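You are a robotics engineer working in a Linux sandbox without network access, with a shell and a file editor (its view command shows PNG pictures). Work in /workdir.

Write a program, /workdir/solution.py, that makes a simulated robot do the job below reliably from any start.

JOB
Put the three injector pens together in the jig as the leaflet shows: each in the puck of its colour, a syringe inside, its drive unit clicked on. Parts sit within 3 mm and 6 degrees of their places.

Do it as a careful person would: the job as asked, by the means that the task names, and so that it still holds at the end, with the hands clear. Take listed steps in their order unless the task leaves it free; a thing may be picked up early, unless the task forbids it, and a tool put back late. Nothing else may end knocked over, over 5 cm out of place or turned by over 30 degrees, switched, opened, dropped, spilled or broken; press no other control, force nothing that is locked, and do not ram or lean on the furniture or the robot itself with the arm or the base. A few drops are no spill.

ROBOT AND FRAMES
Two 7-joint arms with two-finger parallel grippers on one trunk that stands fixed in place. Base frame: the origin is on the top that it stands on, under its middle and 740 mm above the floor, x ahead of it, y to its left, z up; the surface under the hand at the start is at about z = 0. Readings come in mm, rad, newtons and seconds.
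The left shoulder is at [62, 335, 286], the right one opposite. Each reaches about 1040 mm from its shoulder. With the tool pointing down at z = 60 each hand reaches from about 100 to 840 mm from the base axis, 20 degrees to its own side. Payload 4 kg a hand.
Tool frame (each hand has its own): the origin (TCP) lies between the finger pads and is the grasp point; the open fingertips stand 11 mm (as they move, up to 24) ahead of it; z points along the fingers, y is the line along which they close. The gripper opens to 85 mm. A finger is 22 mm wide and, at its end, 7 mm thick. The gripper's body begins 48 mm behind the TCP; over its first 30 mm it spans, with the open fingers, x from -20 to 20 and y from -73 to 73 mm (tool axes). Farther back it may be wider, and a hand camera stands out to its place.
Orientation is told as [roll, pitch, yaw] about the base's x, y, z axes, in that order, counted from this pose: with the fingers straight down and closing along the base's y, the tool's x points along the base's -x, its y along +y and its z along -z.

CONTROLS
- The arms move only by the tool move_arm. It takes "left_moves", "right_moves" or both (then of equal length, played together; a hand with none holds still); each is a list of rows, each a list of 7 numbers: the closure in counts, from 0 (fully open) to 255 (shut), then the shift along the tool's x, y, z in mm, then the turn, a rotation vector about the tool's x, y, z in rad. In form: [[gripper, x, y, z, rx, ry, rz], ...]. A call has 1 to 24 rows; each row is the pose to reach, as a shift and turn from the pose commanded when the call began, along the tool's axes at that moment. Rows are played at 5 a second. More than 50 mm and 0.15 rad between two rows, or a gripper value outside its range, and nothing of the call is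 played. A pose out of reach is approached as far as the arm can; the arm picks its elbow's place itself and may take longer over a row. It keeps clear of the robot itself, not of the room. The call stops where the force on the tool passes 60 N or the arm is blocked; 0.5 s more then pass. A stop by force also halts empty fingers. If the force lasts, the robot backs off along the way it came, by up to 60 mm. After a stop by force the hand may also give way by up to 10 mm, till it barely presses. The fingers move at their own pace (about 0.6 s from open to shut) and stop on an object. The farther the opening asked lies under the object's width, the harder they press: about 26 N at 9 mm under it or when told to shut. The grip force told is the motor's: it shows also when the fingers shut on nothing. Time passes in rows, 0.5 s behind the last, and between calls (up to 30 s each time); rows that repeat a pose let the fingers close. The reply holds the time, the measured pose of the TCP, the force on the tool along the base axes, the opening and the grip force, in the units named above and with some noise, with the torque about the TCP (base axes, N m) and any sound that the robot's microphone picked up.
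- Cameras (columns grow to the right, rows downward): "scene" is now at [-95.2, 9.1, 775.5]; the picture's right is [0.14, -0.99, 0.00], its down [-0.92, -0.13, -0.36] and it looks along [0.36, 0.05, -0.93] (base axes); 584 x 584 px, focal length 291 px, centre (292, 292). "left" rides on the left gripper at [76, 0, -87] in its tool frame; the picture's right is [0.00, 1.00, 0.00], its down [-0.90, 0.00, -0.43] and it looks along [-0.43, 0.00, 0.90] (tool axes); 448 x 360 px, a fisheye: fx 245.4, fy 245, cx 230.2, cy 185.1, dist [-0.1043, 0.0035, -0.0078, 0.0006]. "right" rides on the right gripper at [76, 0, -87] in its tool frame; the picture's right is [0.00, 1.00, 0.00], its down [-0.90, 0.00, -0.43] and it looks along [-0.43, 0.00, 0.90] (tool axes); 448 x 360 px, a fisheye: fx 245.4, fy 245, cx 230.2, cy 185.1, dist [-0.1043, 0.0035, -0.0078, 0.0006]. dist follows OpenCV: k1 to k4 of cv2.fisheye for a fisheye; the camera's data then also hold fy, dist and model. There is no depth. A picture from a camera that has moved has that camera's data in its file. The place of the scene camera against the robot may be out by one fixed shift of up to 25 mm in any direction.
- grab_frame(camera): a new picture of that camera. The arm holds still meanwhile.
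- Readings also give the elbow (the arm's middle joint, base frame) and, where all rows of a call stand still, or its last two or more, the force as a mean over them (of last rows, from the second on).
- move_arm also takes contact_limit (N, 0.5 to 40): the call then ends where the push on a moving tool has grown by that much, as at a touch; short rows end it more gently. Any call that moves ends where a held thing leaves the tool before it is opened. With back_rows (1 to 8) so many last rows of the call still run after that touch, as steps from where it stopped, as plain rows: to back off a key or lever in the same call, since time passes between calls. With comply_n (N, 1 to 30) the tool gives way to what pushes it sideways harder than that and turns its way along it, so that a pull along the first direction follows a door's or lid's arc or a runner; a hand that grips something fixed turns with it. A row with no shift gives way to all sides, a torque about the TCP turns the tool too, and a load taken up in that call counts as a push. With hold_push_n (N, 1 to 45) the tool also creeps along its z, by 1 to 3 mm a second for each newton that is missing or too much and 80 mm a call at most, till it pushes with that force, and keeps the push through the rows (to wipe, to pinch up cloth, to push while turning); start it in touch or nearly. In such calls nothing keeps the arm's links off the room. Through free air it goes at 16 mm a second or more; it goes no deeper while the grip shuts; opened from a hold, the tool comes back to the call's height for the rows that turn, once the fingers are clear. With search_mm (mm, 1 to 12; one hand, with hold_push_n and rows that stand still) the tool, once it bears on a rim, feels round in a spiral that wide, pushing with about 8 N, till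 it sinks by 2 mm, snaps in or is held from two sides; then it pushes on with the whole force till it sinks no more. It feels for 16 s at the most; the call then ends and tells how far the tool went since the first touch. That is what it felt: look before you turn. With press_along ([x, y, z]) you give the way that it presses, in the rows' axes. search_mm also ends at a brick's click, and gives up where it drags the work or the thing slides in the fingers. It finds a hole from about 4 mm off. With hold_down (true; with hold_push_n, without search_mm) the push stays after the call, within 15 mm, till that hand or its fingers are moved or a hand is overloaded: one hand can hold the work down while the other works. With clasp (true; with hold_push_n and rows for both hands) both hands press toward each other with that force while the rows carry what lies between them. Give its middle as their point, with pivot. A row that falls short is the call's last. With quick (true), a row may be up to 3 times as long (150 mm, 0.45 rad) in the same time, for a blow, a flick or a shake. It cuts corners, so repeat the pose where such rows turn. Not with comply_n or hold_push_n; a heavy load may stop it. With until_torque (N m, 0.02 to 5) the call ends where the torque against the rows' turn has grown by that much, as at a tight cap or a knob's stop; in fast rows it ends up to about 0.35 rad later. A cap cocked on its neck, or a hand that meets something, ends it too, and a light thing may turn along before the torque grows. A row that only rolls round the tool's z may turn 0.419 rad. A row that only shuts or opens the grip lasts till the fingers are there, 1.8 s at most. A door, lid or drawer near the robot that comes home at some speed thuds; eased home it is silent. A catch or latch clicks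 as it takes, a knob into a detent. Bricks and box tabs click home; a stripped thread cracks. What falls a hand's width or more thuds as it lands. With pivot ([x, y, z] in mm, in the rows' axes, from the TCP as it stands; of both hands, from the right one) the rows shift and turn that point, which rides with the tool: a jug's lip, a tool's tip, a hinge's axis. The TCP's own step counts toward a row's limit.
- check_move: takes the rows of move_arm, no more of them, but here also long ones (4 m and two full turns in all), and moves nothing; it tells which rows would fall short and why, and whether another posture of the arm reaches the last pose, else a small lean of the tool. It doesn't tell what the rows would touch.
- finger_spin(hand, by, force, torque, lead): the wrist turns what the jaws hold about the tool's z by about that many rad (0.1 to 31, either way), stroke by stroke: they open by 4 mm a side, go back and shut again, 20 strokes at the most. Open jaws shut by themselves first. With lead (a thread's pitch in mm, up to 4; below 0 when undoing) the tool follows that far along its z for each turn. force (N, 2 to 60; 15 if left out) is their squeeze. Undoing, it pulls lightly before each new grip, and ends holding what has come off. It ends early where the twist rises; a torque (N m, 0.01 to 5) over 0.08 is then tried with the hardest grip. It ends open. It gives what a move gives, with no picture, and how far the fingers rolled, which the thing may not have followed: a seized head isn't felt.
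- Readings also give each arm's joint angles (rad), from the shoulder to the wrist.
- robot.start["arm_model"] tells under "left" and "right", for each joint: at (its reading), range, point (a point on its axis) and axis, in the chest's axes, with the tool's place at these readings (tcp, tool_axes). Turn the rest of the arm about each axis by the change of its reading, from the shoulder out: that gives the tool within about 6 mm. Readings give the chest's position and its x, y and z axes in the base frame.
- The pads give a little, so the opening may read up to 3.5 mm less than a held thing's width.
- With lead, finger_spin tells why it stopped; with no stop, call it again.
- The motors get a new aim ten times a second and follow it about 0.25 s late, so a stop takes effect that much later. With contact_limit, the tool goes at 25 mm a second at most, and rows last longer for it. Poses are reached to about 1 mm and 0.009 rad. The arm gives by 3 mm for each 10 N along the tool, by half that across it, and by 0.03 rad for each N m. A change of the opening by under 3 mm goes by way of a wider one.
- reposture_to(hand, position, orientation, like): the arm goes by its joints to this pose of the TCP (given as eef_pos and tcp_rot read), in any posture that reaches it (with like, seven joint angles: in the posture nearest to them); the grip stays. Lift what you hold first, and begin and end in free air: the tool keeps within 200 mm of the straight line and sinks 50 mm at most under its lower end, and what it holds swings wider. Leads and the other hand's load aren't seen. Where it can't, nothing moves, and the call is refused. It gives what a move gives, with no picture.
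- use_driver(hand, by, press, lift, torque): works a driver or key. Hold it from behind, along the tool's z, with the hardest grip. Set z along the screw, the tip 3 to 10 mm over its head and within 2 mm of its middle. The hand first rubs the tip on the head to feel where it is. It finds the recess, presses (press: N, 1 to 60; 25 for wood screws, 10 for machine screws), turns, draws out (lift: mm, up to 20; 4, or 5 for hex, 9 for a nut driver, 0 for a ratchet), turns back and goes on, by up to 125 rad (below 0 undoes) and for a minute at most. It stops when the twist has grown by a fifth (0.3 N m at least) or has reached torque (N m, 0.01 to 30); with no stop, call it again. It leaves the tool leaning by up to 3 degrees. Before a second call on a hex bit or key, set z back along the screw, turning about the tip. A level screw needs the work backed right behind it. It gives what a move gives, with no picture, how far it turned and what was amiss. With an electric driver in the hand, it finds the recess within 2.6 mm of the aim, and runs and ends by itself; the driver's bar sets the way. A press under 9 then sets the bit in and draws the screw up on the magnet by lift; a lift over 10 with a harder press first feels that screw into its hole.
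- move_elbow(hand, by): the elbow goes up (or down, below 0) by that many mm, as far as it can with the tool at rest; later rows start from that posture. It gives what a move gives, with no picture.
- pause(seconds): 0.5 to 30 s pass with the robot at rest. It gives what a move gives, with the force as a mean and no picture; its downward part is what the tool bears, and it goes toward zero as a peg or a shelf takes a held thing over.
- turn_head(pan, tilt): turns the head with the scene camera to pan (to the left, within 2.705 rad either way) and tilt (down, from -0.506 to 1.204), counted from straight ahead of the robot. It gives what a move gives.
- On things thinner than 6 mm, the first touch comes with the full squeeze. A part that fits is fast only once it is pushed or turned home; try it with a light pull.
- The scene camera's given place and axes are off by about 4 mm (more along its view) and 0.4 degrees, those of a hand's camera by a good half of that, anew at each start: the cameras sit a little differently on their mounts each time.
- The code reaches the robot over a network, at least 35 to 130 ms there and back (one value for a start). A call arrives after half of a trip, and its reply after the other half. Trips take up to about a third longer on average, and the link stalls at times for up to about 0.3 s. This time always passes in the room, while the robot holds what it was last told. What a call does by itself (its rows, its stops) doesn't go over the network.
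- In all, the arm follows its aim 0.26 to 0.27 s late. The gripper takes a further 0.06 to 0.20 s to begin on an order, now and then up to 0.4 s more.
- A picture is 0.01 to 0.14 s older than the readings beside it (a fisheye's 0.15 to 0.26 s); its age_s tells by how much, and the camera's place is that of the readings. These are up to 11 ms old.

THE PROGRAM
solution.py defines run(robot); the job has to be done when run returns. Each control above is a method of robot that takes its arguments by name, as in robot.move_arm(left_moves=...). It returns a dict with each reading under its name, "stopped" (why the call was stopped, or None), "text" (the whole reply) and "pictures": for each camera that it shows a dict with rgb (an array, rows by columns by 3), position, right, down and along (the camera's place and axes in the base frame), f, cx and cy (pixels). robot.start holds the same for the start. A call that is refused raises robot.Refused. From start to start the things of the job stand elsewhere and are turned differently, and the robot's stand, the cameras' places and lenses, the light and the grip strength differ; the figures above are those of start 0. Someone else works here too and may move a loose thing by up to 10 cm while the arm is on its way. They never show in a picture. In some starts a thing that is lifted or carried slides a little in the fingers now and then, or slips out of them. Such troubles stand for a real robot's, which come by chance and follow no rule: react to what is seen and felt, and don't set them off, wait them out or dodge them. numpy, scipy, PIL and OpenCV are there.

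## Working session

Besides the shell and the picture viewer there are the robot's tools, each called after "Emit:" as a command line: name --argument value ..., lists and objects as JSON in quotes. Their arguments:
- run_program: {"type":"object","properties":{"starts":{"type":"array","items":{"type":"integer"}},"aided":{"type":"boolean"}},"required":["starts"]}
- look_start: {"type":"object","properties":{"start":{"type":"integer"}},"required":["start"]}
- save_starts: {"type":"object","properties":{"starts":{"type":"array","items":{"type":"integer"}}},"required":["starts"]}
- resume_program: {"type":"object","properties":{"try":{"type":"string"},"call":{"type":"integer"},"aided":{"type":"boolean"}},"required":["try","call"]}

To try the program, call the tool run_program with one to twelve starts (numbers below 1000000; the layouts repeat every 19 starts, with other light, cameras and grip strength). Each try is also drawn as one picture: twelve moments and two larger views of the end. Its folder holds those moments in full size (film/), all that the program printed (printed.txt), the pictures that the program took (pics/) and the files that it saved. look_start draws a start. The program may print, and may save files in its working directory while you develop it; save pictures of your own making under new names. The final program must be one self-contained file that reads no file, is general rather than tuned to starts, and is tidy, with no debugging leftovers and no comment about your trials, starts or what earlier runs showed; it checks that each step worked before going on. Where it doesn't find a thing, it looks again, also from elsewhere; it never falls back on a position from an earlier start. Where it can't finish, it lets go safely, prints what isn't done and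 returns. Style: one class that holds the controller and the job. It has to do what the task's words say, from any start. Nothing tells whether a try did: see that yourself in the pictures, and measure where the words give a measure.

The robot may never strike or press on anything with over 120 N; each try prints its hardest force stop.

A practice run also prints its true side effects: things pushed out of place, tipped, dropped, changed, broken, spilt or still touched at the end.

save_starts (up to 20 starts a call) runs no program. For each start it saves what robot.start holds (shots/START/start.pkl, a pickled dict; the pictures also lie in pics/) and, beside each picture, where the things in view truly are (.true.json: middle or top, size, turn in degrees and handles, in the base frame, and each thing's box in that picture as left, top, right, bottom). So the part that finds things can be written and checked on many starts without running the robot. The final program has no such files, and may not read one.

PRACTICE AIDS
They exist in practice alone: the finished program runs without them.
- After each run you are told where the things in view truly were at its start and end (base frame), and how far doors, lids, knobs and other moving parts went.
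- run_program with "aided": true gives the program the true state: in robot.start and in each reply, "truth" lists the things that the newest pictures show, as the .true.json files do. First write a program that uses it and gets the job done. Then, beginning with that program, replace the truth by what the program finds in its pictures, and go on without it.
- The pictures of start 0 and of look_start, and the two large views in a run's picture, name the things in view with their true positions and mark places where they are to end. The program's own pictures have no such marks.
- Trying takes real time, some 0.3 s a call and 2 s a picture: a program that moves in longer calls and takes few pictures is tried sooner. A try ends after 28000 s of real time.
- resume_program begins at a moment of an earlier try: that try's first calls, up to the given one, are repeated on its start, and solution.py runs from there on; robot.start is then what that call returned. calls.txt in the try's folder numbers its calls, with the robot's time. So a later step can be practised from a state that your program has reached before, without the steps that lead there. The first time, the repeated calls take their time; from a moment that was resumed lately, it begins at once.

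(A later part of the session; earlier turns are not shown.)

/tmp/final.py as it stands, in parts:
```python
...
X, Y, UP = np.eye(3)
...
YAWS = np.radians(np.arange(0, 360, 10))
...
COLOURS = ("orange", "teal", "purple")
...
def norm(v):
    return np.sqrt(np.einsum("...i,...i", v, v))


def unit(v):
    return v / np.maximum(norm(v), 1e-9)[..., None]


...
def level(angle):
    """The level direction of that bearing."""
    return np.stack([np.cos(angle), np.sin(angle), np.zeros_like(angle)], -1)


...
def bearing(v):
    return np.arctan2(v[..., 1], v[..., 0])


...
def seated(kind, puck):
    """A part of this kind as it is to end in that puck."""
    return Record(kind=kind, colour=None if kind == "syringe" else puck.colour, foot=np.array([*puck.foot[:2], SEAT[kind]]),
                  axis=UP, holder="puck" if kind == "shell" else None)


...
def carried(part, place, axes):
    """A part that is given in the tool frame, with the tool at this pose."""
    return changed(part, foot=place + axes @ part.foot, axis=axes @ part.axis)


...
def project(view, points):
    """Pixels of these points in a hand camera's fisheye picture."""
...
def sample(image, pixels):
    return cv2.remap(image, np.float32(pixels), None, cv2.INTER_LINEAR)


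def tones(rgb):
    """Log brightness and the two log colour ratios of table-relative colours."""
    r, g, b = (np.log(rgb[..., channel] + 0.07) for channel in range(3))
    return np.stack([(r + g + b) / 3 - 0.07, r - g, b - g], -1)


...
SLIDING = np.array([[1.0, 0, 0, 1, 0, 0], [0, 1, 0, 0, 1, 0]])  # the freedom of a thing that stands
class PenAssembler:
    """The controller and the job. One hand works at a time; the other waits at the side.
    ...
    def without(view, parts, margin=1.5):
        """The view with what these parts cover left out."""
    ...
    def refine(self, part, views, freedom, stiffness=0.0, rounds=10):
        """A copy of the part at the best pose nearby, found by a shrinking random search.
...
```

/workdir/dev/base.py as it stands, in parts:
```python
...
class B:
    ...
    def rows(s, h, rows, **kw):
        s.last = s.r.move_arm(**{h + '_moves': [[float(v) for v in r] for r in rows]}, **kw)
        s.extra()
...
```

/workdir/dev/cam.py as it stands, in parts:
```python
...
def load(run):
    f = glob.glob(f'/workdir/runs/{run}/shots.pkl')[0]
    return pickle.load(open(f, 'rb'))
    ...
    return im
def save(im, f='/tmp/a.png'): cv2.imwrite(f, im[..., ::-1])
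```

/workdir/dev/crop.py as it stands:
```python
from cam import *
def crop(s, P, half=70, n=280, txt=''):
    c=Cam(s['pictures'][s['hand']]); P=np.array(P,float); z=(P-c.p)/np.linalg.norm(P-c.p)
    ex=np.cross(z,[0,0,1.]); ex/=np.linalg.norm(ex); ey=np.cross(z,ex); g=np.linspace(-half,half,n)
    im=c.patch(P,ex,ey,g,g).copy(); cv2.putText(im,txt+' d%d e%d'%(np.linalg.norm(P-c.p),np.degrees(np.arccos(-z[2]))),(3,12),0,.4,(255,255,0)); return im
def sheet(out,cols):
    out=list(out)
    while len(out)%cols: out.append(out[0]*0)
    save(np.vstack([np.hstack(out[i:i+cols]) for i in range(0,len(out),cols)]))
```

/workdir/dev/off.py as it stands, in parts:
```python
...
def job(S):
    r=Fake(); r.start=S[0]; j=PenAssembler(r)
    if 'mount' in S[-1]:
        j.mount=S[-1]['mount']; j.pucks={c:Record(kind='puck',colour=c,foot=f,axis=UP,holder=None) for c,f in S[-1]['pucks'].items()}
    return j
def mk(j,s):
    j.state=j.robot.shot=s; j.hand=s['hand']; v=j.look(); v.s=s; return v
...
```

Emit:
run_program --starts '[200,201,202,203,204,205,206,207,208,209]' --aided false

```text
start 200: the program ran to its end; ended at 591 s after 299 calls; force stops 0; side effects: none; picture: runs/028_start200/film.png
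truly, at the start (base frame, mm): orange pen shell middle [289.0, 153.0, 57.0], turned 115.0 degrees; filled pen syringe middle [323.0, 247.0, 52.0], turned 115.0 degrees; teal pen shell middle [226.0, 123.0, 57.0], turned 115.0 degrees; filled pen syringe middle [259.0, 217.0, 52.0], turned 115.0 degrees; purple pen shell middle [353.0, 183.0, 57.0], turned 115.0 degrees; filled pen syringe middle [196.0, 187.0, 52.0], turned 115.0 degrees; orange drive unit middle [181.0, -233.0, 37.0], turned 40.0 degrees; teal drive unit middle [401.0, -254.0, 37.0], turned 172.0 degrees; purple drive unit middle [236.0, -219.0, 37.0], turned -168.0 degrees; leaflet middle [560.0, -14.0, 133.0], turned -94.0 degrees; drive unit board middle [350.0, -330.0, 12.0], turned -90.0 degrees; shell board middle [274.0, 185.0, 24.0], turned -65.0 degrees
truly, at the end (base frame, mm): orange pen shell middle [320.0, -15.0, 55.0], turned 84.0 degrees; teal pen shell middle [320.0, -100.0, 55.0], turned 101.0 degrees; purple pen shell middle [320.0, -185.0, 55.0], turned 87.0 degrees; orange drive unit middle [320.0, -15.0, 125.0], turned 74.0 degrees; teal drive unit middle [320.0, -100.0, 125.0], turned 171.0 degrees; purple drive unit middle [320.0, -185.0, 125.0], turned -148.0 degrees; test vial middle [420.0, 703.0, 39.0], turned 90.0 degrees; drive unit board middle [350.0, -330.0, 12.0], turned -90.0 degrees; spacer sleeve middle [310.0, -895.0, 35.0], turned 90.0 degrees; spacer sleeve middle [255.0, -895.0, 35.0], turned 90.0 degrees
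All three pens are assembled.

start 201: the program ran to its end; ended at 513 s after 294 calls; force stops 0; side effects: none; picture: runs/028_start201/film.png
truly, at the start (base frame, mm): orange pen shell middle [255.0, 221.0, 57.0], turned 105.0 degrees; filled pen syringe middle [303.0, 307.0, 52.0], turned 105.0 degrees; teal pen shell middle [187.0, 203.0, 57.0], turned 105.0 degrees; filled pen syringe middle [236.0, 289.0, 52.0], turned 105.0 degrees; purple pen shell middle [322.0, 240.0, 57.0], turned 105.0 degrees; filled pen syringe middle [168.0, 270.0, 52.0], turned 105.0 degrees; orange drive unit middle [222.0, -11.0, 47.0], turned 100.0 degrees; teal drive unit middle [270.0, -348.0, 37.0], turned 10.0 degrees; purple drive unit middle [297.0, -80.0, 37.0], turned 162.0 degrees; leaflet middle [473.0, -78.0, 133.0], turned -89.0 degrees; shell board middle [245.0, 255.0, 24.0], turned -75.0 degrees; drive unit board middle [250.0, -280.0, 12.0], turned -90.0 degrees
truly, at the end (base frame, mm): orange pen shell middle [220.0, 35.0, 55.0], turned 84.0 degrees; teal pen shell middle [220.0, -50.0, 55.0], turned 74.0 degrees; purple pen shell middle [220.0, -134.0, 55.0], turned 175.0 degrees; orange drive unit middle [220.0, 36.0, 125.0], turned 130.0 degrees; teal drive unit middle [220.0, -50.0, 125.0], turned 80.0 degrees; purple drive unit middle [220.0, -134.0, 125.0], turned 152.0 degrees; test vial middle [190.0, 753.0, 39.0], turned 90.0 degrees; test vial middle [255.0, 815.0, 39.0], turned 90.0 degrees; test vial middle [190.0, 815.0, 39.0], turned 90.0 degrees; spacer sleeve middle [210.0, -845.0, 35.0], turned 90.0 degrees; spacer sleeve middle [155.0, -845.0, 35.0], turned 90.0 degrees; drive unit board middle [250.0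, -280.0, 12.0], turned -90.0 degrees; spacer sleeve middle [210.0, -905.0, 35.0], turned 90.0 degrees
All three pens are assembled.

start 202: the program ran to its end; ended at 555 s after 306 calls; force stops 0; side effects: none; picture: runs/028_start202/film.png
truly, at the start (base frame, mm): orange pen shell middle [250.0, 211.0, 57.0], turned 105.0 degrees; filled pen syringe middle [300.0, 297.0, 52.0], turned 105.0 degrees; teal pen shell middle [183.0, 193.0, 57.0], turned 105.0 degrees; filled pen syringe middle [233.0, 279.0, 52.0], turned 105.0 degrees; purple pen shell middle [318.0, 229.0, 57.0], turned 105.0 degrees; filled pen syringe middle [165.0, 261.0, 52.0], turned 105.0 degrees; orange drive unit middle [185.0, -144.0, 37.0], turned 77.0 degrees; teal drive unit middle [340.0, 27.0, 47.0], turned 71.0 degrees; purple drive unit middle [190.0, -253.0, 37.0], turned 84.0 degrees; leaflet middle [562.0, 85.0, 133.0], turned -86.0 degrees; drive unit board middle [350.0, -230.0, 12.0], turned -90.0 degrees; shell board middle [242.0, 245.0, 24.0], turned -75.0 degrees
truly, at the end (base frame, mm): orange pen shell middle [320.0, 85.0, 55.0], turned 85.0 degrees; teal pen shell middle [321.0, 0.0, 55.0], turned 68.0 degrees; purple pen shell middle [320.0, -85.0, 55.0], turned 73.0 degrees; orange drive unit middle [320.0, 85.0, 125.0], turned 117.0 degrees; teal drive unit middle [320.0, 0.0, 125.0], turned 61.0 degrees; purple drive unit middle [320.0, -85.0, 125.0], turned 113.0 degrees; test vial middle [355.0, 803.0, 39.0], turned 90.0 degrees; spacer sleeve middle [310.0, -795.0, 35.0], turned 90.0 degrees; test vial middle [420.0, 803.0, 39.0], turned 90.0 degrees; test vial middle [290.0, 803.0, 39.0], turned 90.0 degrees; spacer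 sleeve middle [255.0, -795.0, 35.0], turned 90.0 degrees; spacer sleeve middle [310.0, -855.0, 35.0], turned 90.0 degrees; test vial middle [420.0, 865.0, 39.0], turned 90.0 degrees; spacer sleeve middle [255.0, -855.0, 35.0], turned 90.0 degrees; spacer board middle [200.0, -825.0, 16.0], turned -90.0 degrees
All three pens are assembled.

start 203: the program ran to its end; ended at 538 s after 298 calls; force stops 0; side effects: none; picture: runs/028_start203/film.png
truly, at the start (base frame, mm): orange pen shell middle [177.0, 122.0, 57.0], turned 82.0 degrees; filled pen syringe middle [257.0, 181.0, 52.0], turned 82.0 degrees; teal pen shell middle [108.0, 132.0, 57.0], turned 82.0 degrees; filled pen syringe middle [187.0, 191.0, 52.0], turned 82.0 degrees; purple pen shell middle [247.0, 111.0, 57.0], turned 82.0 degrees; filled pen syringe middle [118.0, 201.0, 52.0], turned 82.0 degrees; orange drive unit middle [372.0, -392.0, 37.0], turned 21.0 degrees; teal drive unit middle [289.0, -7.0, 37.0], turned -155.0 degrees; purple drive unit middle [167.0, -192.0, 37.0], turned 54.0 degrees; leaflet middle [470.0, -87.0, 133.0], turned -90.0 degrees; drive unit board middle [250.0, -330.0, 12.0], turned -90.0 degrees
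truly, at the end (base frame, mm): orange pen shell middle [220.0, -15.0, 55.0], turned 55.0 degrees; teal pen shell middle [220.0, -100.0, 55.0], turned 80.0 degrees; purple pen shell middle [220.0, -185.0, 55.0], turned 62.0 degrees; orange drive unit middle [220.0, -15.0, 125.0], turned 92.0 degrees; teal drive unit middle [220.0, -100.0, 125.0], turned -177.0 degrees; purple drive unit middle [220.0, -185.0, 125.0], turned 64.0 degrees; test vial middle [190.0, 703.0, 39.0], turned 90.0 degrees; test vial middle [190.0, 765.0, 39.0], turned 90.0 degrees; drive unit board middle [250.0, -330.0, 12.0], turned -90.0 degrees; spacer sleeve middle [210.0, -895.0, 35.0], turned 90.0 degrees
All three pens are assembled.

start 204: the program ran to its end; ended at 614 s after 326 calls; force stops 0; side effects: none; picture: runs/028_start204/film.png
truly, at the start (base frame, mm): orange pen shell middle [336.0, 185.0, 57.0], turned 92.0 degrees; filled pen syringe middle [403.0, 257.0, 52.0], turned 92.0 degrees; teal pen shell middle [266.0, 183.0, 57.0], turned 92.0 degrees; filled pen syringe middle [333.0, 255.0, 52.0], turned 92.0 degrees; purple pen shell middle [406.0, 187.0, 57.0], turned 92.0 degrees; filled pen syringe middle [263.0, 253.0, 52.0], turned 92.0 degrees; orange drive unit middle [273.0, -185.0, 37.0], turned 106.0 degrees; teal drive unit middle [355.0, -362.0, 49.0], turned 4.0 degrees; purple drive unit middle [358.0, -211.0, 37.0], turned 5.0 degrees; leaflet middle [595.0, -120.0, 133.0], turned -91.0 degrees; drive unit board middle [322.0, -316.0, 12.0], turned -112.0 degrees; shell board middle [335.0, 220.0, 24.0], turned -88.0 degrees
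truly, at the end (base frame, mm): orange pen shell middle [370.0, 35.0, 55.0], turned 61.0 degrees; filled pen syringe middle [370.0, -135.0, 62.0], turned 50.0 degrees; teal pen shell middle [370.0, -50.0, 55.0], turned 61.0 degrees; filled pen syringe middle [370.0, -49.0, 62.0], turned 44.0 degrees; purple pen shell middle [370.0, -135.0, 55.0], turned 43.0 degrees; orange drive unit middle [370.0, 35.0, 125.0], turned 125.0 degrees; teal drive unit middle [370.0, -50.0, 125.0], turned 44.0 degrees; purple drive unit middle [370.0, -135.0, 125.0], turned -5.0 degrees; test vial middle [470.0, 753.0, 39.0], turned 90.0 degrees; spacer sleeve middle [360.0, -845.0, 35.0], turned 90.0 degrees; spacer sleeve middle [305.0, -845.0, 35.0], turned 90.0 degrees; drive unit board middle [322.0, -316.0, 12.0], turned -112.0 degrees; spacer sleeve middle [360.0, -905.0, 35.0], turned 90.0 degrees; spacer sleeve middle [305.0, -905.0, 35.0], turned 90.0 degrees; spacer board middle [250.0, -875.0, 16.0], turned -90.0 degrees
Mishap: the syringe is not seen in its place
All three pens are assembled.

start 205: the program ran to its end; ended at 512 s after 282 calls; force stops 0; side effects: none; picture: runs/028_start205/film.png
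truly, at the start (base frame, mm): orange pen shell middle [268.0, 239.0, 57.0], turned 103.0 degrees; filled pen syringe middle [320.0, 323.0, 52.0], turned 103.0 degrees; teal pen shell middle [200.0, 223.0, 57.0], turned 103.0 degrees; filled pen syringe middle [252.0, 307.0, 52.0], turned 103.0 degrees; purple pen shell middle [336.0, 255.0, 57.0], turned 103.0 degrees; filled pen syringe middle [184.0, 291.0, 52.0], turned 103.0 degrees; orange drive unit middle [144.0, -278.0, 37.0], turned 156.0 degrees; teal drive unit middle [329.0, 49.0, 37.0], turned -28.0 degrees; purple drive unit middle [336.0, -151.0, 37.0], turned 36.0 degrees; leaflet middle [522.0, -27.0, 133.0], turned -89.0 degrees; shell board middle [260.0, 273.0, 24.0], turned -77.0 degrees; drive unit board middle [300.0, -230.0, 12.0], turned -90.0 degrees
truly, at the end (base frame, mm): orange pen shell middle [270.0, 85.0, 55.0], turned 83.0 degrees; teal pen shell middle [270.0, 0.0, 55.0], turned 73.0 degrees; purple pen shell middle [270.0, -85.0, 55.0], turned 137.0 degrees; orange drive unit middle [270.0, 85.0, 125.0], turned 146.0 degrees; teal drive unit middle [270.0, 0.0, 125.0], turned -29.0 degrees; purple drive unit middle [270.0, -85.0, 125.0], turned 46.0 degrees; test vial middle [370.0, 803.0, 39.0], turned 90.0 degrees; test vial middle [305.0, 803.0, 39.0], turned 90.0 degrees; spacer sleeve middle [260.0, -795.0, 35.0], turned 90.0 degrees; spacer sleeve middle [205.0, -795.0, 35.0], turned 90.0 degrees; spacer sleeve middle [260.0, -855.0, 35.0], turned 90.0 degrees; test vial middle [240.0, 865.0, 39.0], turned 90.0 degrees; spacer sleeve middle [205.0, -855.0, 35.0], turned 90.0 degrees; spacer board middle [150.0, -825.0, 16.0], turned -90.0 degrees; shell board middle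 [261.0, 273.0, 24.0], turned -76.0 degrees
All three pens are assembled.

start 206: the program ran to its end; ended at 531 s after 300 calls; force stops 0; side effects: none; picture: runs/028_start206/film.png
truly, at the start (base frame, mm): orange pen shell middle [280.0, 99.0, 57.0], turned 117.0 degrees; filled pen syringe middle [310.0, 193.0, 52.0], turned 117.0 degrees; teal pen shell middle [218.0, 66.0, 57.0], turned 117.0 degrees; filled pen syringe middle [248.0, 161.0, 52.0], turned 117.0 degrees; purple pen shell middle [342.0, 131.0, 57.0], turned 117.0 degrees; filled pen syringe middle [185.0, 129.0, 52.0], turned 117.0 degrees; orange drive unit middle [355.0, -150.0, 37.0], turned 71.0 degrees; teal drive unit middle [168.0, -447.0, 37.0], turned 53.0 degrees; purple drive unit middle [283.0, -110.0, 47.0], turned 108.0 degrees; leaflet middle [524.0, -133.0, 133.0], turned -89.0 degrees; drive unit board middle [300.0, -380.0, 12.0], turned -90.0 degrees; shell board middle [264.0, 130.0, 24.0], turned -63.0 degrees
truly, at the end (base frame, mm): orange pen shell middle [270.0, -65.0, 55.0], turned 98.0 degrees; teal pen shell middle [270.0, -150.0, 55.0], turned 118.0 degrees; purple pen shell middle [270.0, -235.0, 55.0], turned 88.0 degrees; orange drive unit middle [270.0, -65.0, 125.0], turned 71.0 degrees; teal drive unit middle [270.0, -150.0, 125.0], turned 173.0 degrees; purple drive unit middle [270.0, -235.0, 125.0], turned 119.0 degrees; drive unit board middle [300.0, -380.0, 12.0], turned -90.0 degrees
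All three pens are assembled.

start 207: the program ran to its end; ended at 488 s after 269 calls; force stops 0; side effects: none; picture: runs/028_start207/film.png
truly, at the start (base frame, mm): orange pen shell middle [284.0, 251.0, 57.0], turned 76.0 degrees; filled pen syringe middle [369.0, 301.0, 52.0], turned 76.0 degrees; teal pen shell middle [217.0, 268.0, 57.0], turned 76.0 degrees; filled pen syringe middle [302.0, 319.0, 52.0], turned 76.0 degrees; purple pen shell middle [352.0, 233.0, 57.0], turned 76.0 degrees; filled pen syringe middle [234.0, 336.0, 52.0], turned 76.0 degrees; orange drive unit middle [371.0, -161.0, 37.0], turned 16.0 degrees; teal drive unit middle [417.0, 81.0, 37.0], turned 132.0 degrees; purple drive unit middle [322.0, -313.0, 37.0], turned -41.0 degrees; leaflet middle [578.0, -75.0, 133.0], turned -88.0 degrees; drive unit board middle [350.0, -230.0, 12.0], turned -90.0 degrees; shell board middle [293.0, 285.0, 24.0], turned -104.0 degrees
truly, at the end (base frame, mm): orange pen shell middle [320.0, 85.0, 55.0], turned 41.0 degrees; teal pen shell middle [320.0, 0.0, 55.0], turned 23.0 degrees; purple pen shell middle [320.0, -85.0, 55.0], turned 21.0 degrees; orange drive unit middle [320.0, 85.0, 125.0], turned 26.0 degrees; teal drive unit middle [320.0, 0.0, 125.0], turned 102.0 degrees; purple drive unit middle [320.0, -85.0, 125.0], turned -26.0 degrees; test vial middle [355.0, 803.0, 39.0], turned 90.0 degrees; spacer sleeve middle [310.0, -795.0, 35.0], turned 90.0 degrees; test vial middle [420.0, 803.0, 39.0], turned 90.0 degrees; test vial middle [290.0, 803.0, 39.0], turned 90.0 degrees; spacer sleeve middle [255.0, -795.0, 35.0], turned 90.0 degrees; spacer sleeve middle [310.0, -855.0, 35.0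], turned 90.0 degrees; test vial middle [420.0, 865.0, 39.0], turned 90.0 degrees; spacer sleeve middle [255.0, -855.0, 35.0], turned 90.0 degrees; spacer board middle [200.0, -825.0, 16.0], turned -90.0 degrees; shell board middle [294.0, 286.0, 24.0], turned -104.0 degrees
All three pens are assembled.

start 208: the program ran to its end; ended at 549 s after 317 calls; force stops 0; side effects: none; picture: runs/028_start208/film.png
truly, at the start (base frame, mm): orange pen shell middle [248.0, 185.0, 57.0], turned 90.0 degrees; filled pen syringe middle [317.0, 255.0, 52.0], turned 90.0 degrees; teal pen shell middle [178.0, 184.0, 57.0], turned 90.0 degrees; filled pen syringe middle [247.0, 255.0, 52.0], turned 90.0 degrees; purple pen shell middle [318.0, 185.0, 57.0], turned 90.0 degrees; filled pen syringe middle [177.0, 254.0, 52.0], turned 90.0 degrees; orange drive unit middle [246.0, -93.0, 47.0], turned 30.0 degrees; teal drive unit middle [242.0, -9.0, 47.0], turned -73.0 degrees; purple drive unit middle [378.0, -136.0, 37.0], turned 142.0 degrees; leaflet middle [525.0, 10.0, 133.0], turned -89.0 degrees; shell board middle [247.0, 220.0, 24.0], turned -90.0 degrees; drive unit board middle [300.0, -280.0, 12.0], turned -90.0 degrees
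truly, at the end (base frame, mm): orange pen shell middle [270.0, 35.0, 55.0], turned 41.0 degrees; teal pen shell middle [270.0, -50.0, 55.0], turned 61.0 degrees; filled pen syringe middle [270.0, -50.0, 62.0], turned 62.0 degrees; purple pen shell middle [271.0, -135.0, 55.0], turned 52.0 degrees; filled pen syringe middle [270.0, 35.0, 62.0], turned 71.0 degrees; orange drive unit middle [270.0, 36.0, 125.0], turned 1.0 degrees; teal drive unit middle [270.0, -50.0, 125.0], turned -62.0 degrees; purple drive unit middle [271.0, -135.0, 125.0], turned 142.0 degrees; test vial middle [370.0, 753.0, 39.0], turned 90.0 degrees; test vial middle [370.0, 815.0, 39.0], turned 90.0 degrees; spacer sleeve middle [260.0, -845.0, 35.0], turned 90.0 degrees; spacer sleeve middle [205.0, -845.0, 35.0], turned 90.0 degrees; spacer sleeve middle [260.0, -905.0, 35.0], turned 90.0 degrees; drive unit board middle [300.0, -280.0, 12.0], turned -90.0 degrees; spacer sleeve middle [205.0, -905.0, 35.0], turned 90.0 degrees
All three pens are assembled.

start 209: the program ran to its end; ended at 537 s after 308 calls; force stops 0; side effects: none; picture: runs/028_start209/film.png
truly, at the start (base frame, mm): orange pen shell middle [286.0, 232.0, 57.0], turned 111.0 degrees; filled pen syringe middle [326.0, 322.0, 52.0], turned 111.0 degrees; teal pen shell middle [221.0, 206.0, 57.0], turned 111.0 degrees; filled pen syringe middle [261.0, 297.0, 52.0], turned 111.0 degrees; purple pen shell middle [352.0, 257.0, 57.0], turned 111.0 degrees; filled pen syringe middle [196.0, 271.0, 52.0], turned 111.0 degrees; orange drive unit middle [151.0, -21.0, 37.0], turned 106.0 degrees; teal drive unit middle [251.0, -147.0, 37.0], turned 139.0 degrees; purple drive unit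 middle [302.0, -98.0, 47.0], turned 151.0 degrees; leaflet middle [530.0, -5.0, 133.0], turned -92.0 degrees; drive unit board middle [300.0, -230.0, 12.0], turned -90.0 degrees; test vial middle [370.0, 803.0, 39.0], turned 90.0 degrees; test vial middle [305.0, 803.0, 39.0], turned 90.0 degrees; shell board middle [274.0, 264.0, 24.0], turned -69.0 degrees
truly, at the end (base frame, mm): orange pen shell middle [270.0, 85.0, 55.0], turned 72.0 degrees; teal pen shell middle [270.0, 0.0, 55.0], turned 60.0 degrees; purple pen shell middle [270.0, -85.0, 55.0], turned 128.0 degrees; filled pen syringe middle [270.0, 86.0, 62.0], turned 60.0 degrees; orange drive unit middle [270.0, 86.0, 125.0], turned 75.0 degrees; teal drive unit middle [270.0, 0.0, 125.0], turned 139.0 degrees; purple drive unit middle [270.0, -85.0, 125.0], turned 162.0 degrees; spacer sleeve middle [260.0, -795.0, 35.0], turned 90.0 degrees; test vial middle [240.0, 803.0, 39.0], turned 90.0 degrees; spacer sleeve middle [205.0, -795.0, 35.0], turned 90.0 degrees; test vial middle [305.0, 865.0, 39.0], turned 90.0 degrees; spacer sleeve middle [260.0, -855.0, 35.0], turned 90.0 degrees; test vial middle [240.0, 865.0, 39.0], turned 90.0 degrees; spacer sleeve middle [205.0, -855.0, 35.0], turned 90.0 degrees; spacer board middle [150.0, -825.0, 16.0], turned -90.0 degrees; shell board middle [274.0, 264.0, 24.0], turned -69.0 degrees
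All three pens are assembled.
```

View /workdir/runs/028_start204/film.png

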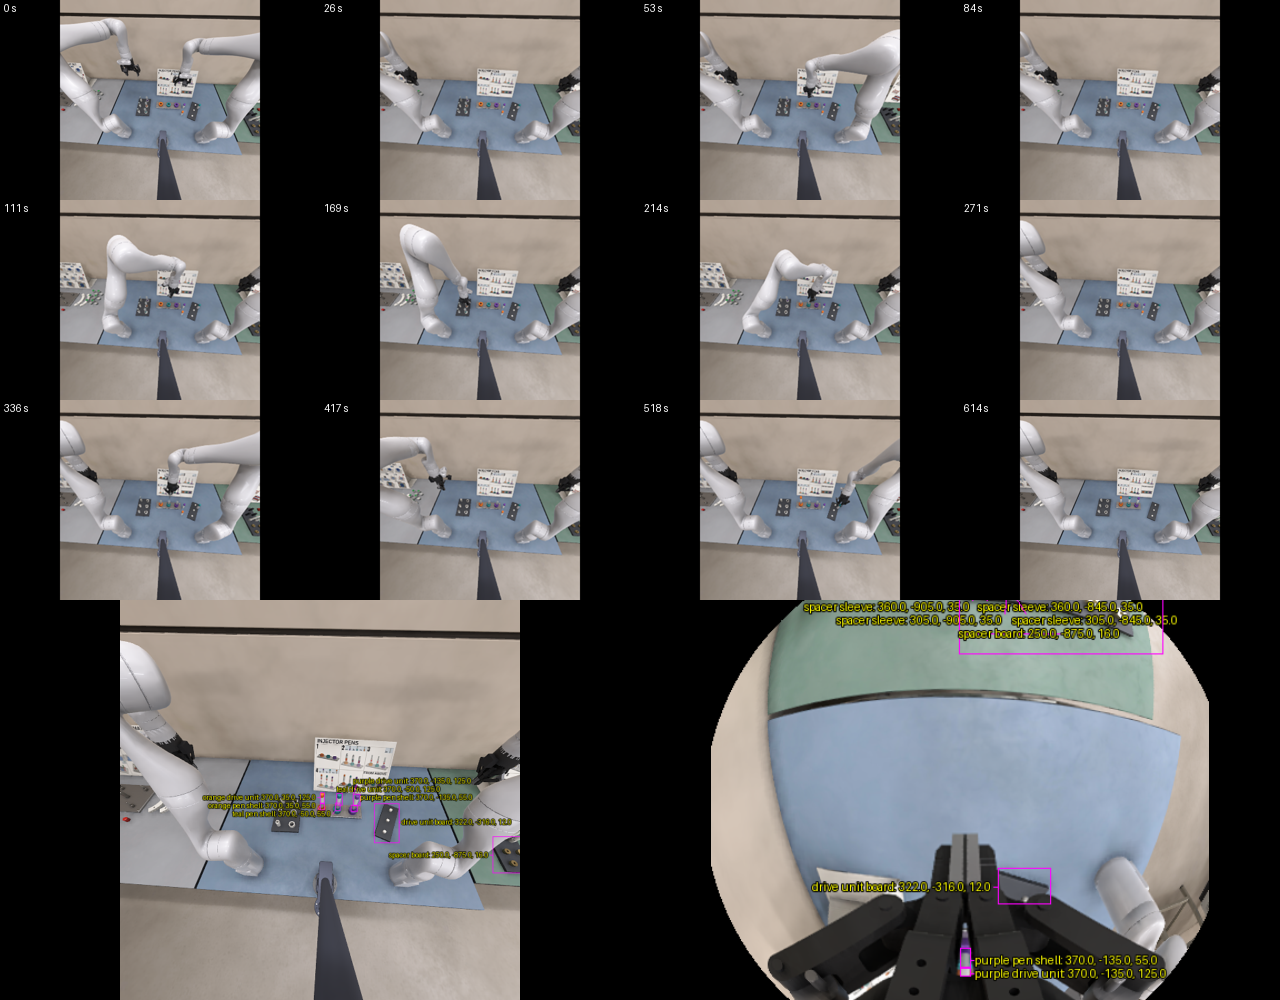

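```bash
cd /workdir; ls runs/028_start204 runs/028_start204/film; ls runs/028_start204/pics | wc -l; ls runs/028_start204/pics | tail -12; head -5 runs/028_start204/calls.txt | cut -c1-200; cat runs/028_start204/printed.txt
```

```text
runs/028_start204:
calls.txt
film
film.png
pics
printed.txt
solution.py

runs/028_start204/film:
00_0s.png
01_26s.png
02_53s.png
03_84s.png
04_111s.png
05_169s.png
06_214s.png
07_271s.png
08_336s.png
09_417s.png
10_518s.png
11_614s.png
176
340_right.json
340_right.png
353_right.json
353_right.png
355_right.json
355_right.png
357_right.json
357_right.png
361_right.json
361_right.png
365_right.json
365_right.png
1 1.0 s move_arm
2 2.1 s move_arm
3 6.4 s reposture_to
4 11.1 s move_arm
5 12.8 s move_arm
Mishap: the syringe is not seen in its place
All three pens are assembled.
```

```bash
cd /workdir; cat runs/028_start204/pics/365_right.json; echo; ls runs/028_start204/pics | grep png | tr '\n' ' '; echo; grep -v move_arm runs/028_start204/calls.txt | awk '{printf "%s@%s ", $1,$2}'; echo; cat dev/off.py
```

```text
{"position": [311.2, -22.3, 282.2], "right": [0.4504, 0.8928, -0.0005], "down": [0.8059, -0.4063, 0.4306], "along": [0.3843, -0.1944, -0.9025], "f": 245.4, "cx": 230.2, "cy": 185.1, "fy": 245.0, "dist": [-0.1043, 0.0035, -0.0078, 0.0006], "model": "fisheye", "age_s": 0.18}
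000_left.png 000_right.png 000_scene.png 016_right.png 019_right.png 021_right.png 024_right.png 026_right.png 030_right.png 033_right.png 035_right.png 038_right.png 043_right.png 051_left.png 054_left.png 056_left.png 059_left.png 061_left.png 065_left.png 067_left.png 070_left.png 073_left.png 078_left.png 082_left.png 085_left.png 091_left.png 093_left.png 100_left.png 103_left.png 106_left.png 112_left.png 114_left.png 122_left.png 124_left.png 127_left.png 133_left.png 135_left.png 144_left.png 152_right.png 155_right.png 160_right.png 162_right.png 166_right.png 175_right.png 177_right.png 180_right.png 186_right.png 188_right.png 194_right.png 197_right.png 200_right.png 206_right.png 215_right.png 219_left.png 222_left.png 228_left.png 230_left.png 236_left.png 243_left.png 249_left.png 251_left.png 254_left.png 256_left.png 258_left.png 261_left.png 263_left.png 265_left.png 268_left.png 272_left.png 274_left.png 278_left.png 283_left.png 285_left.png 298_left.png 304_right.png 307_right.png 313_right.png 315_right.png 327_right.png 330_right.png 333_right.png 338_right.png 340_right.png 353_right.png 355_right.png 357_right.png 361_right.png 365_right.png 
3@6.4 8@19.5 12@26.9 14@31.1 16@35.1 18@38.8 20@41.4 23@48.6 25@53.5 27@57.3 29@61.1 31@66.5 33@67.7 36@83.5 39@85.7 41@89.9 43@94.1 45@98.1 47@100.7 50@107.7 52@111.0 54@114.8 56@118.6 58@124.3 60@125.5 63@162.3 66@166.0 71@174.3 73@175.6 79@185.8 81@189.8 84@193.6 89@202.2 91@203.4 98@213.9 100@218.5 103@222.3 108@231.5 110@232.8 117@260.5 120@269.4 124@278.1 127@281.9 131@288.9 133@290.1 137@295.5 145@307.0 147@310.1 150@313.9 155@322.4 157@323.7 163@330.9 166@334.6 168@335.8 174@343.0 182@354.4 186@365.8 189@369.7 194@378.8 196@380.1 202@387.1 208@396.3 212@406.5 214@408.4 216@412.6 218@417.0 220@421.0 222@423.6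 225@430.6 227@433.5 229@436.3 231@440.7 233@445.4 235@446.6 237@462.6 240@466.5 245@474.5 247@475.7 259@496.1 262@504.7 265@511.1 268@514.8 273@523.2 275@524.5 287@544.7 289@548.0 292@551.9 297@559.2 299@560.4 311@580.5 313@585.3 315@589.1 317@594.1 319@595.2 321@600.4 323@601.6 
"""offline harness on recorded shots"""
from crop import *
import time, os, types
exec(''.join(open(f).read() for f in sorted(glob.glob('/workdir/src/p[0-6]_*.py'))))
np.set_printoptions(precision=1,suppress=True,linewidth=190)
class Fake:
    Refused=ValueError
    def grab_frame(s,camera): return s.shot
def job(S):
    r=Fake(); r.start=S[0]; j=PenAssembler(r)
    if 'mount' in S[-1]:
        j.mount=S[-1]['mount']; j.pucks={c:Record(kind='puck',colour=c,foot=f,axis=UP,holder=None) for c,f in S[-1]['pucks'].items()}
    return j
def mk(j,s):
    j.state=j.robot.shot=s; j.hand=s['hand']; v=j.look(); v.s=s; return v
def show(v):
    return f"<{(v.colour or '')[:1]}{v.kind[:2]} {middle(v).round(1)}" + ('' if v.axis[2] == 1 else f" ax({v.axis[0]:.2f} {v.axis[1]:.2f} {v.axis[2]:.2f})") + (f" s{v.score:.2f}>" if hasattr(v, 'score') else '>')
def err(part,T):
    T=[t for t in T if part.kind in t['name'] and 'board' not in t['name'] and (part.colour or '') in t['name']]
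    return min((middle(part)-t['centre'] for t in T),key=norm) if T else np.full(3,np.nan)
def draw(v,part,half=60,n=240,txt=''):
    P=middle(part); z=unit(P-v.place); ex=unit(np.cross(z,UP)); ey=np.cross(z,ex); g=np.linspace(-half,half,n)
    im=sample(v.image,project(v,P+g[None,:,None]*ex+g[:,None,None]*ey)); im=np.uint8(np.clip(im[...,:3]*(110,125,140)*(.6+.4*im[...,3:]),0,255)).copy()
    m=OUTLINE[part.kind]; t=v.place-part.foot; ab=t@part.axis; f=unit(t-ab*part.axis); Q=part.foot+m.points@np.array([f,np.cross(part.axis,f),part.axis])
    Q=Q[(m.ends*(ab-m.points[:,2])>=0)&(m.points[:,2]>=HIDDEN[part.holder])]; d=Q-v.place; Q=v.place+d*(norm(P-v.place)/(d@z))[:,None]-P
    for x,y in zip(Q@ex,Q@ey):
        x,y=int(round((x+half)/2/half*(n-1))),int(round((y+half)/2/half*(n-1)))
        if 0<=x<n-1 and 0<=y<n-1: im[y:y+2,x:x+2]=(255,255,0)
    cv2.putText(im,txt,(3,12),0,.4,(255,255,0)); return im
```

```bash
cd /workdir; cat > dev/ver.py <<'E'
"""ver.py RUN start:x:y ...  -> /tmp/a.png : per pen, the neck just before the drive goes on and the finished pen"""
import sys, glob, json, cv2, numpy as np
def proj(c,P):
    q=(P-np.array(c['position']))@np.array([c['right'],c['down'],c['along']]).T
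    r=np.hypot(q[...,0],q[...,1])+1e-9; a=np.arctan2(r,q[...,2]); b=a*np.polyval([*c['dist'][::-1],1],a*a)
    return np.float32(np.stack([q[...,0]/r*b*c['f']+c['cx'],q[...,1]/r*b*c['fy']+c['cy']],-1))
def crop(f,c,P,hx,hy,s):
    z=P-np.array(c['position']); z/=np.linalg.norm(z); ex=np.cross(z,[0,0,1.]); ex/=np.linalg.norm(ex); ey=np.cross(z,ex)
    gx=np.arange(-hx,hx,1/s); gy=np.arange(-hy,hy,1/s)
    im=cv2.remap(cv2.imread(f),proj(c,P+gx[None,:,None]*ex+gy[:,None,None]*ey),None,cv2.INTER_CUBIC)
    return im
run=sys.argv[1]; rows=[]
for a in sys.argv[2:]:
    st,x,y=a.split(':'); x,y=float(x),float(y)
    F=[f for f in sorted(glob.glob(f'/workdir/runs/{run}_start{st}/pics/*.png'),key=lambda f:int(f.split('/')[-1].split('_')[0])) if 'scene' not in f]
    C=[json.load(open(f[:-3]+'json')) for f in F]; row=[]
    for dy in (85,0,-85):
        P=np.array([x,y+dy,100.]); cand=[]
        for i,(f,c) in enumerate(zip(F,C)):
            d=P-np.array(c['position']); D=np.linalg.norm(d); ang=np.arccos(d@c['along']/D)
            if abs(D-180)<8 and 0.12<ang<0.24: cand.append(i)
        tiles=[crop(F[i],C[i],P-[0,0,12],22,32,2.5) for i in cand[-1:]] or [np.zeros((160,110,3),np.uint8)]
        # finished pen: last review views, most side-on
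        Q=np.array([x,y+dy,70.]); best=[]
        for i in range(len(F)-4,len(F)):
            d=Q-np.array(C[i]['position']); D=np.linalg.norm(d); p=proj(C[i],Q)
            if 40<p[0]<410 and 20<p[1]<215: best.append((d[2]/D,i))
        for _,i in sorted(best,reverse=True)[:2]: tiles.append(crop(F[i],C[i],Q+[0,0,15],30,53.33,1.5)[:160])
        while len(tiles)<3: tiles.append(np.zeros((160,90,3),np.uint8))
        row+=tiles
    im=np.hstack(row); cv2.putText(im,st,(2,14),0,.5,(0,255,255)); rows.append(im)
cv2.imwrite('/tmp/a.png',np.vstack(rows))
E
python dev/ver.py 028 200:320:-100 201:220:-50 202:320:0 203:220:-100 204:370:-50 205:270:0
```

```text
/workdir/dev/ver.py:20: RuntimeWarning: invalid value encountered in arccos
  d=P-np.array(c['position']); D=np.linalg.norm(d); ang=np.arccos(d@c['along']/D)
```

View /tmp/a.png

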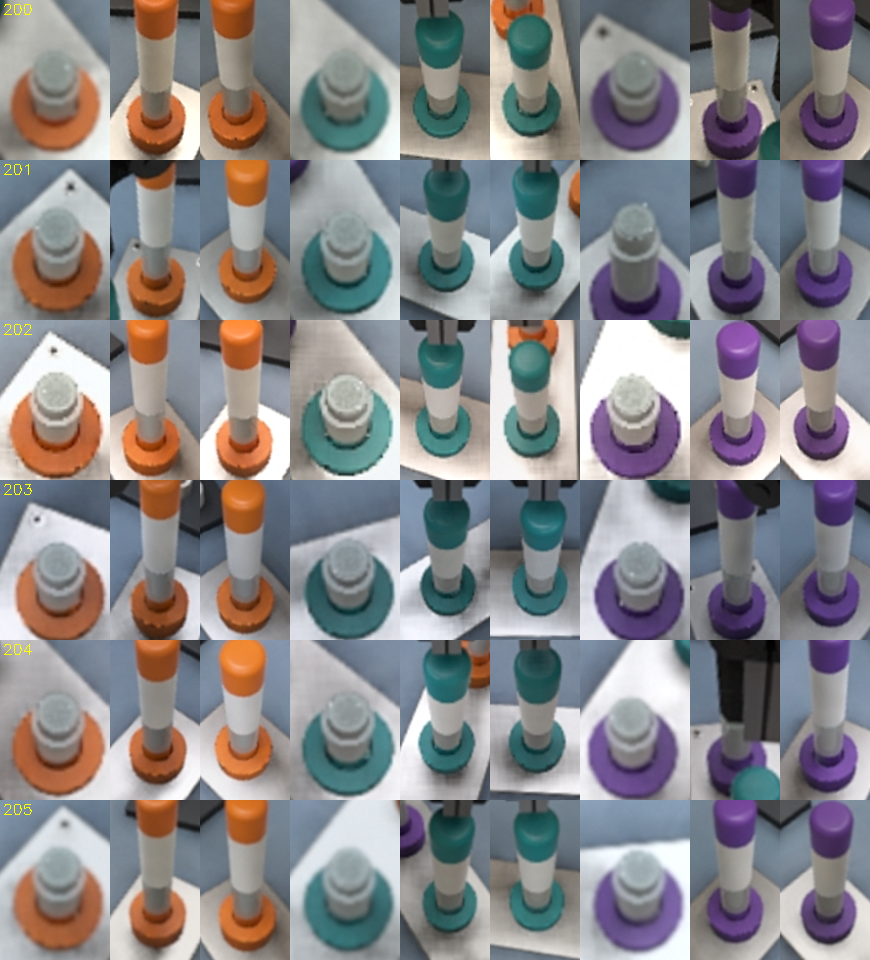

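```bash
cd /workdir; python dev/ver.py 028 206:270:-150 207:320:0 208:270:-50 209:270:0 2>/dev/null; cat dev/crop.py; ls dev; grep -ln neck dev/*.py
```

```text
from cam import *
def crop(s, P, half=70, n=280, txt=''):
    c=Cam(s['pictures'][s['hand']]); P=np.array(P,float); z=(P-c.p)/np.linalg.norm(P-c.p)
    ex=np.cross(z,[0,0,1.]); ex/=np.linalg.norm(ex); ey=np.cross(z,ex); g=np.linspace(-half,half,n)
    im=c.patch(P,ex,ey,g,g).copy(); cv2.putText(im,txt+' d%d e%d'%(np.linalg.norm(P-c.p),np.degrees(np.arccos(-z[2]))),(3,12),0,.4,(255,255,0)); return im
def sheet(out,cols):
    out=list(out)
    while len(out)%cols: out.append(out[0]*0)
    save(np.vstack([np.hstack(out[i:i+cols]) for i in range(0,len(out),cols)]))
a1.py
a2.py
axes.pkl
base.py
c1.py
c2.py
cal0.npy
cam.py
crop.py
ds.py
e1.py
e2.py
e3.py
e4.py
e5.py
e6.py
e7.py
e8.py
e9.py
ed.py
f1.py
f2.py
fit1.py
g1.py
g2.py
g3.py
g4.py
g5.py
g6.py
g7.py
g8.py
h1.py
h2.py
h3.py
kin.py
l2.sh
lg.sh
lines.py
mk.sh
mont.py
mounts.pkl
off.py
q.py
src_old
src_v2
src_v3
src_v4
t1.py
t2.py
t3.py
t4.py
tr.py
tr2.py
tr3.py
tr4.py
u1.py
u2.py
u3.py
u4.py
u5.py
u6.py
u7.py
u8.py
u9.py
v0.py
v1.py
v10.py
v11.py
v12.py
v13.py
v14.py
v15.py
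v2.py
v3.py
v4.py
v5.py
v6.py
v7.py
v8.py
v9.py
ver.py
vt.py
w1.py
w2.py
wrap.py
x_chk.py
x_drop.py
x_odd.py
x_tmp.py
dev/g4.py
dev/u3.py
dev/u8.py
dev/ver.py
dev/wrap.py
```

View /tmp/a.png

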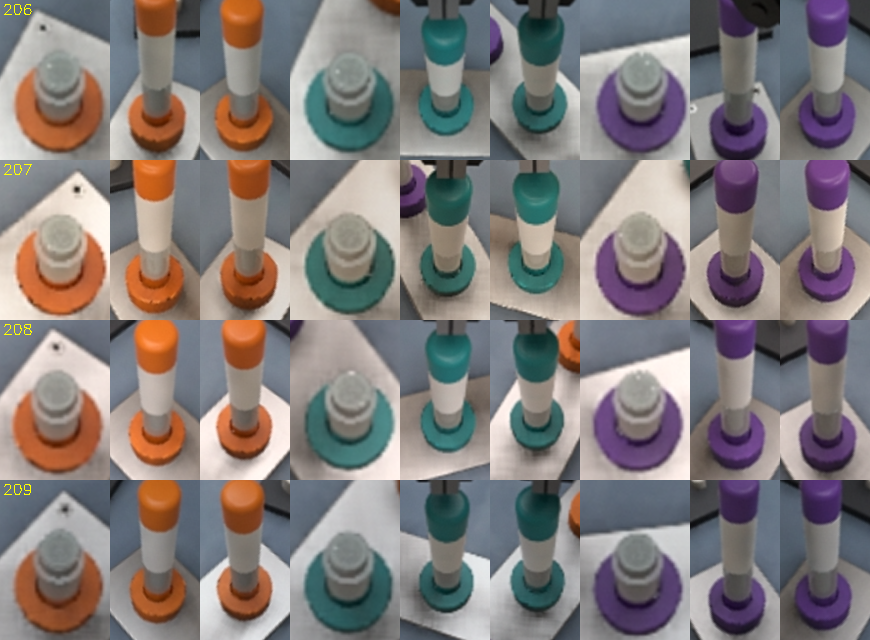

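```bash
cd /workdir/dev; cat g4.py; ls -la ../runs/02[56]_*/shots.pkl | awk '{print $5,$9}' | head -30; df -h /workdir | tail -1
```

```text
import sys; sys.path.insert(0,'dev')
from off import *
for run in sys.argv[1:]:
    S=load(run); j=job(S); out=[]
    for i,s in enumerate(S):
        if s['tag'].endswith('put_syringe_in'):
            v=mk(j,s); h=Record(**s['held']); t=min((t for t in s['truth'] if 'syringe' in t['name']),key=lambda t:norm(middle(carried(h,*v.hand))-t['centre']))
            R=[]
            for holder in (None,'neck'):
                j.held=changed(h,holder=holder); j.measure_held([v]); p=carried(j.held,*v.hand); R.append('%.1f s%.2f'%(norm((p.foot-s['pucks'][s['pen']])[:2]),j.held.score))
            out.append('p%d t%d: '%(np.degrees(h.pitch),t['tilt'])+' > '.join(R))
    print(run[4:],' | '.join(out))
37563691 ../runs/025_start114/shots.pkl
37557869 ../runs/025_start115/shots.pkl
35106720 ../runs/025_start116/shots.pkl
42933347 ../runs/025_start117/shots.pkl
37559635 ../runs/025_start118/shots.pkl
35116226 ../runs/025_start119/shots.pkl
38046854 ../runs/025_start120/shots.pkl
49755301 ../runs/025_start121/shots.pkl
40464859 ../runs/025_start122/shots.pkl
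43908009 ../runs/025_start123/shots.pkl
35106194 ../runs/025_start124/shots.pkl
37561419 ../runs/025_start125/shots.pkl
78988668 ../runs/026_start126/shots.pkl
228259814 ../runs/026_start129/shots.pkl
74096626 ../runs/026_start130/shots.pkl
112214762 ../runs/026_start131/shots.pkl
115628005 ../runs/026_start132/shots.pkl
75584700 ../runs/026_start133/shots.pkl
74159746 ../runs/026_start136/shots.pkl
169244796 ../runs/026_start140/shots.pkl
101457355 ../runs/026_start142/shots.pkl
66789406 ../runs/026_start143/shots.pkl
/dev/vda        252G  4.3G   77G   6% /
```

```bash
cd /workdir; cat > dev/n1.py <<'E'
import sys; sys.path.insert(0,'dev')
from off import *
import pickle
D=[]
for run in sorted(glob.glob('/workdir/runs/025_*'))+[f'/workdir/runs/026_start{n}' for n in (126,130,132,133,136,143)]:
    S=pickle.load(open(run+'/shots.pkl','rb')); j=job(S); state={c:0 for c in COLOURS}  # 0 none 1 shell 2 syringe 3 drive
    for i,s in enumerate(S):
        if 'confirm' in s['tag']: state[s['pen']]+=1
        for c in COLOURS:
            if state[c] not in (1,2): continue
            if c==s['pen'] and 'put_syringe_in' in s['tag']: continue
            top=np.array([*j.pucks[c].foot[:2],100.5]); pic=s['pictures'][s['hand']]; d=np.array(pic['position'])-top
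            if norm(d)>330 or unit(d)[2]<0.6: continue
            v=mk(j,s)
            if s['held']: v=j.without(v,[carried(Record(**s['held']),*v.hand)]) if 'confirm' not in s['tag'] else v
            ring=top+12*level(YAWS[::3])
            if sample(v.image,project(v,ring[None]))[...,3].min()<0.99: continue
            del v.s
            v.image=v.image.astype(np.float16)
            D.append(dict(run=run[-12:],i=i,c=c,closed=state[c]==2,conf='confirm' in s['tag'] and c==s['pen'],v=vars(v),foot=j.pucks[c].foot.copy(),dist=norm(d),el=unit(d)[2]))
    print(run,len(D),state)
pickle.dump(D,open('/tmp/necks.pkl','wb'))
E
time python dev/n1.py
```

```text
/workdir/runs/025_start114 48 {'orange': 3, 'teal': 3, 'purple': 3}
/workdir/runs/025_start115 87 {'orange': 3, 'teal': 3, 'purple': 3}
/workdir/runs/025_start116 123 {'orange': 3, 'teal': 3, 'purple': 3}
/workdir/runs/025_start117 168 {'orange': 3, 'teal': 3, 'purple': 3}
/workdir/runs/025_start118 221 {'orange': 3, 'teal': 3, 'purple': 3}
/workdir/runs/025_start119 266 {'orange': 3, 'teal': 3, 'purple': 3}
/workdir/runs/025_start120 310 {'orange': 3, 'teal': 3, 'purple': 3}
/workdir/runs/025_start121 362 {'orange': 3, 'teal': 3, 'purple': 3}
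/workdir/runs/025_start122 403 {'orange': 3, 'teal': 3, 'purple': 3}
/workdir/runs/025_start123 434 {'orange': 3, 'teal': 3, 'purple': 3}
/workdir/runs/025_start124 470 {'orange': 3, 'teal': 3, 'purple': 3}
/workdir/runs/025_start125 511 {'orange': 3, 'teal': 3, 'purple': 3}
/workdir/runs/026_start126 589 {'orange': 3, 'teal': 3, 'purple': 3}
/workdir/runs/026_start130 678 {'orange': 3, 'teal': 3, 'purple': 3}
/workdir/runs/026_start132 827 {'orange': 3, 'teal': 3, 'purple': 3}
/workdir/runs/026_start133 896 {'orange': 3, 'teal': 3, 'purple': 3}
/workdir/runs/026_start136 993 {'orange': 3, 'teal': 2, 'purple': 3}
/workdir/runs/026_start143 1065 {'orange': 2, 'teal': 3, 'purple': 3}
real	0m44.494s
user	0m36.340s
sys	0m7.296s
```

```bash
cd /workdir; cat > dev/n2.py <<'E'
import sys; sys.path.insert(0,'dev')
from off import *
import pickle
D=pickle.load(open('/tmp/necks.pkl','rb'))
j=PenAssembler.__new__(PenAssembler); j.random=np.random.default_rng(0)
out=[]
for d in D:
    if d['el']<0.72 or d['dist']>260: continue
    v=Record(**d['v']); v.image=np.float32(v.image)
    sh=seated('shell',Record(colour=d['c'],foot=d['foot'])); sh=j.refine(sh,[v],SLIDING,rounds=5)
    g=np.arange(-14,14.01,.5); top=sh.foot+UP*90.5; e=unit((v.place-top)*(1,1,0)); f=np.cross(UP,e)
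    patch=sample(v.image,project(v,top+g[:,None,None]*e+g[None,:,None]*f))
    rings=top+np.arange(0,12.1,.4)[:,None,None]*level(YAWS+bearing(e))
    out.append({**{k:d[k] for k in d if k!='v'},'patch':patch,'rings':tones(sample(v.image,project(v,rings)))})
pickle.dump(out,open('/tmp/necks2.pkl','wb')); print(len(out))
E
time python dev/n2.py
cat > dev/n3.py <<'E'
import pickle, numpy as np, cv2
D=pickle.load(open('/tmp/necks2.pkl','rb'))
np.set_printoptions(precision=2,suppress=True,linewidth=200)
for d in D: b=d['rings'][...,0]; d['old']=np.median(b[18])-b[[5,9,10]].mean()
for closed in (1,0):
  for name,f in (('conf',lambda d:d['conf']),('steep',lambda d:d['el']>.88),('flat',lambda d:d['el']<=.88)):
    x=np.array([d['old'] for d in D if d['closed']==closed and f(d)]); print(closed,name,len(x),np.percentile(x,[0,2,10,50,90,98,100]) if len(x) else '')
rows=[]
for closed,sg in ((1,-1),(0,1)):
    L=sorted((d for d in D if d['closed']==closed),key=lambda d:sg*d['old']); 
    for part in (L[:10],L[10:20],L[len(L)//2:][:10]):
        r=[]
        for d in part:
            im=cv2.resize(np.uint8(np.clip(d['patch'][...,:3]*(110,125,140)*.9,0,255))[...,::-1],None,fx=2,fy=2); cv2.putText(im,'%d %.2f e%.2f'%(closed,d['old'],d['el']),(1,10),0,.35,(0,0,255)); r.append(im)
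        rows.append(np.hstack(r))
cv2.imwrite('/tmp/a.png',np.vstack(rows))
E
python dev/n3.py
```

```text
827
1 conf 54 [-0.04 -0.01  0.01  0.05  0.07  0.08  0.08]
1 steep 319 [-0.3  -0.17 -0.01  0.05  0.11  0.15  0.18]
1 flat 125 [-0.36 -0.09 -0.06 -0.02  0.02  0.07  0.11]
0 conf 40 [0.05 0.22 0.29 0.37 0.46 0.5  0.51]
0 steep 239 [-0.01  0.03  0.13  0.31  0.44  0.47  0.53]
0 flat 144 [-0.03  0.14  0.23  0.34  0.45  0.5   0.56]
real	0m48.538s
user	0m46.323s
sys	0m2.282s
```

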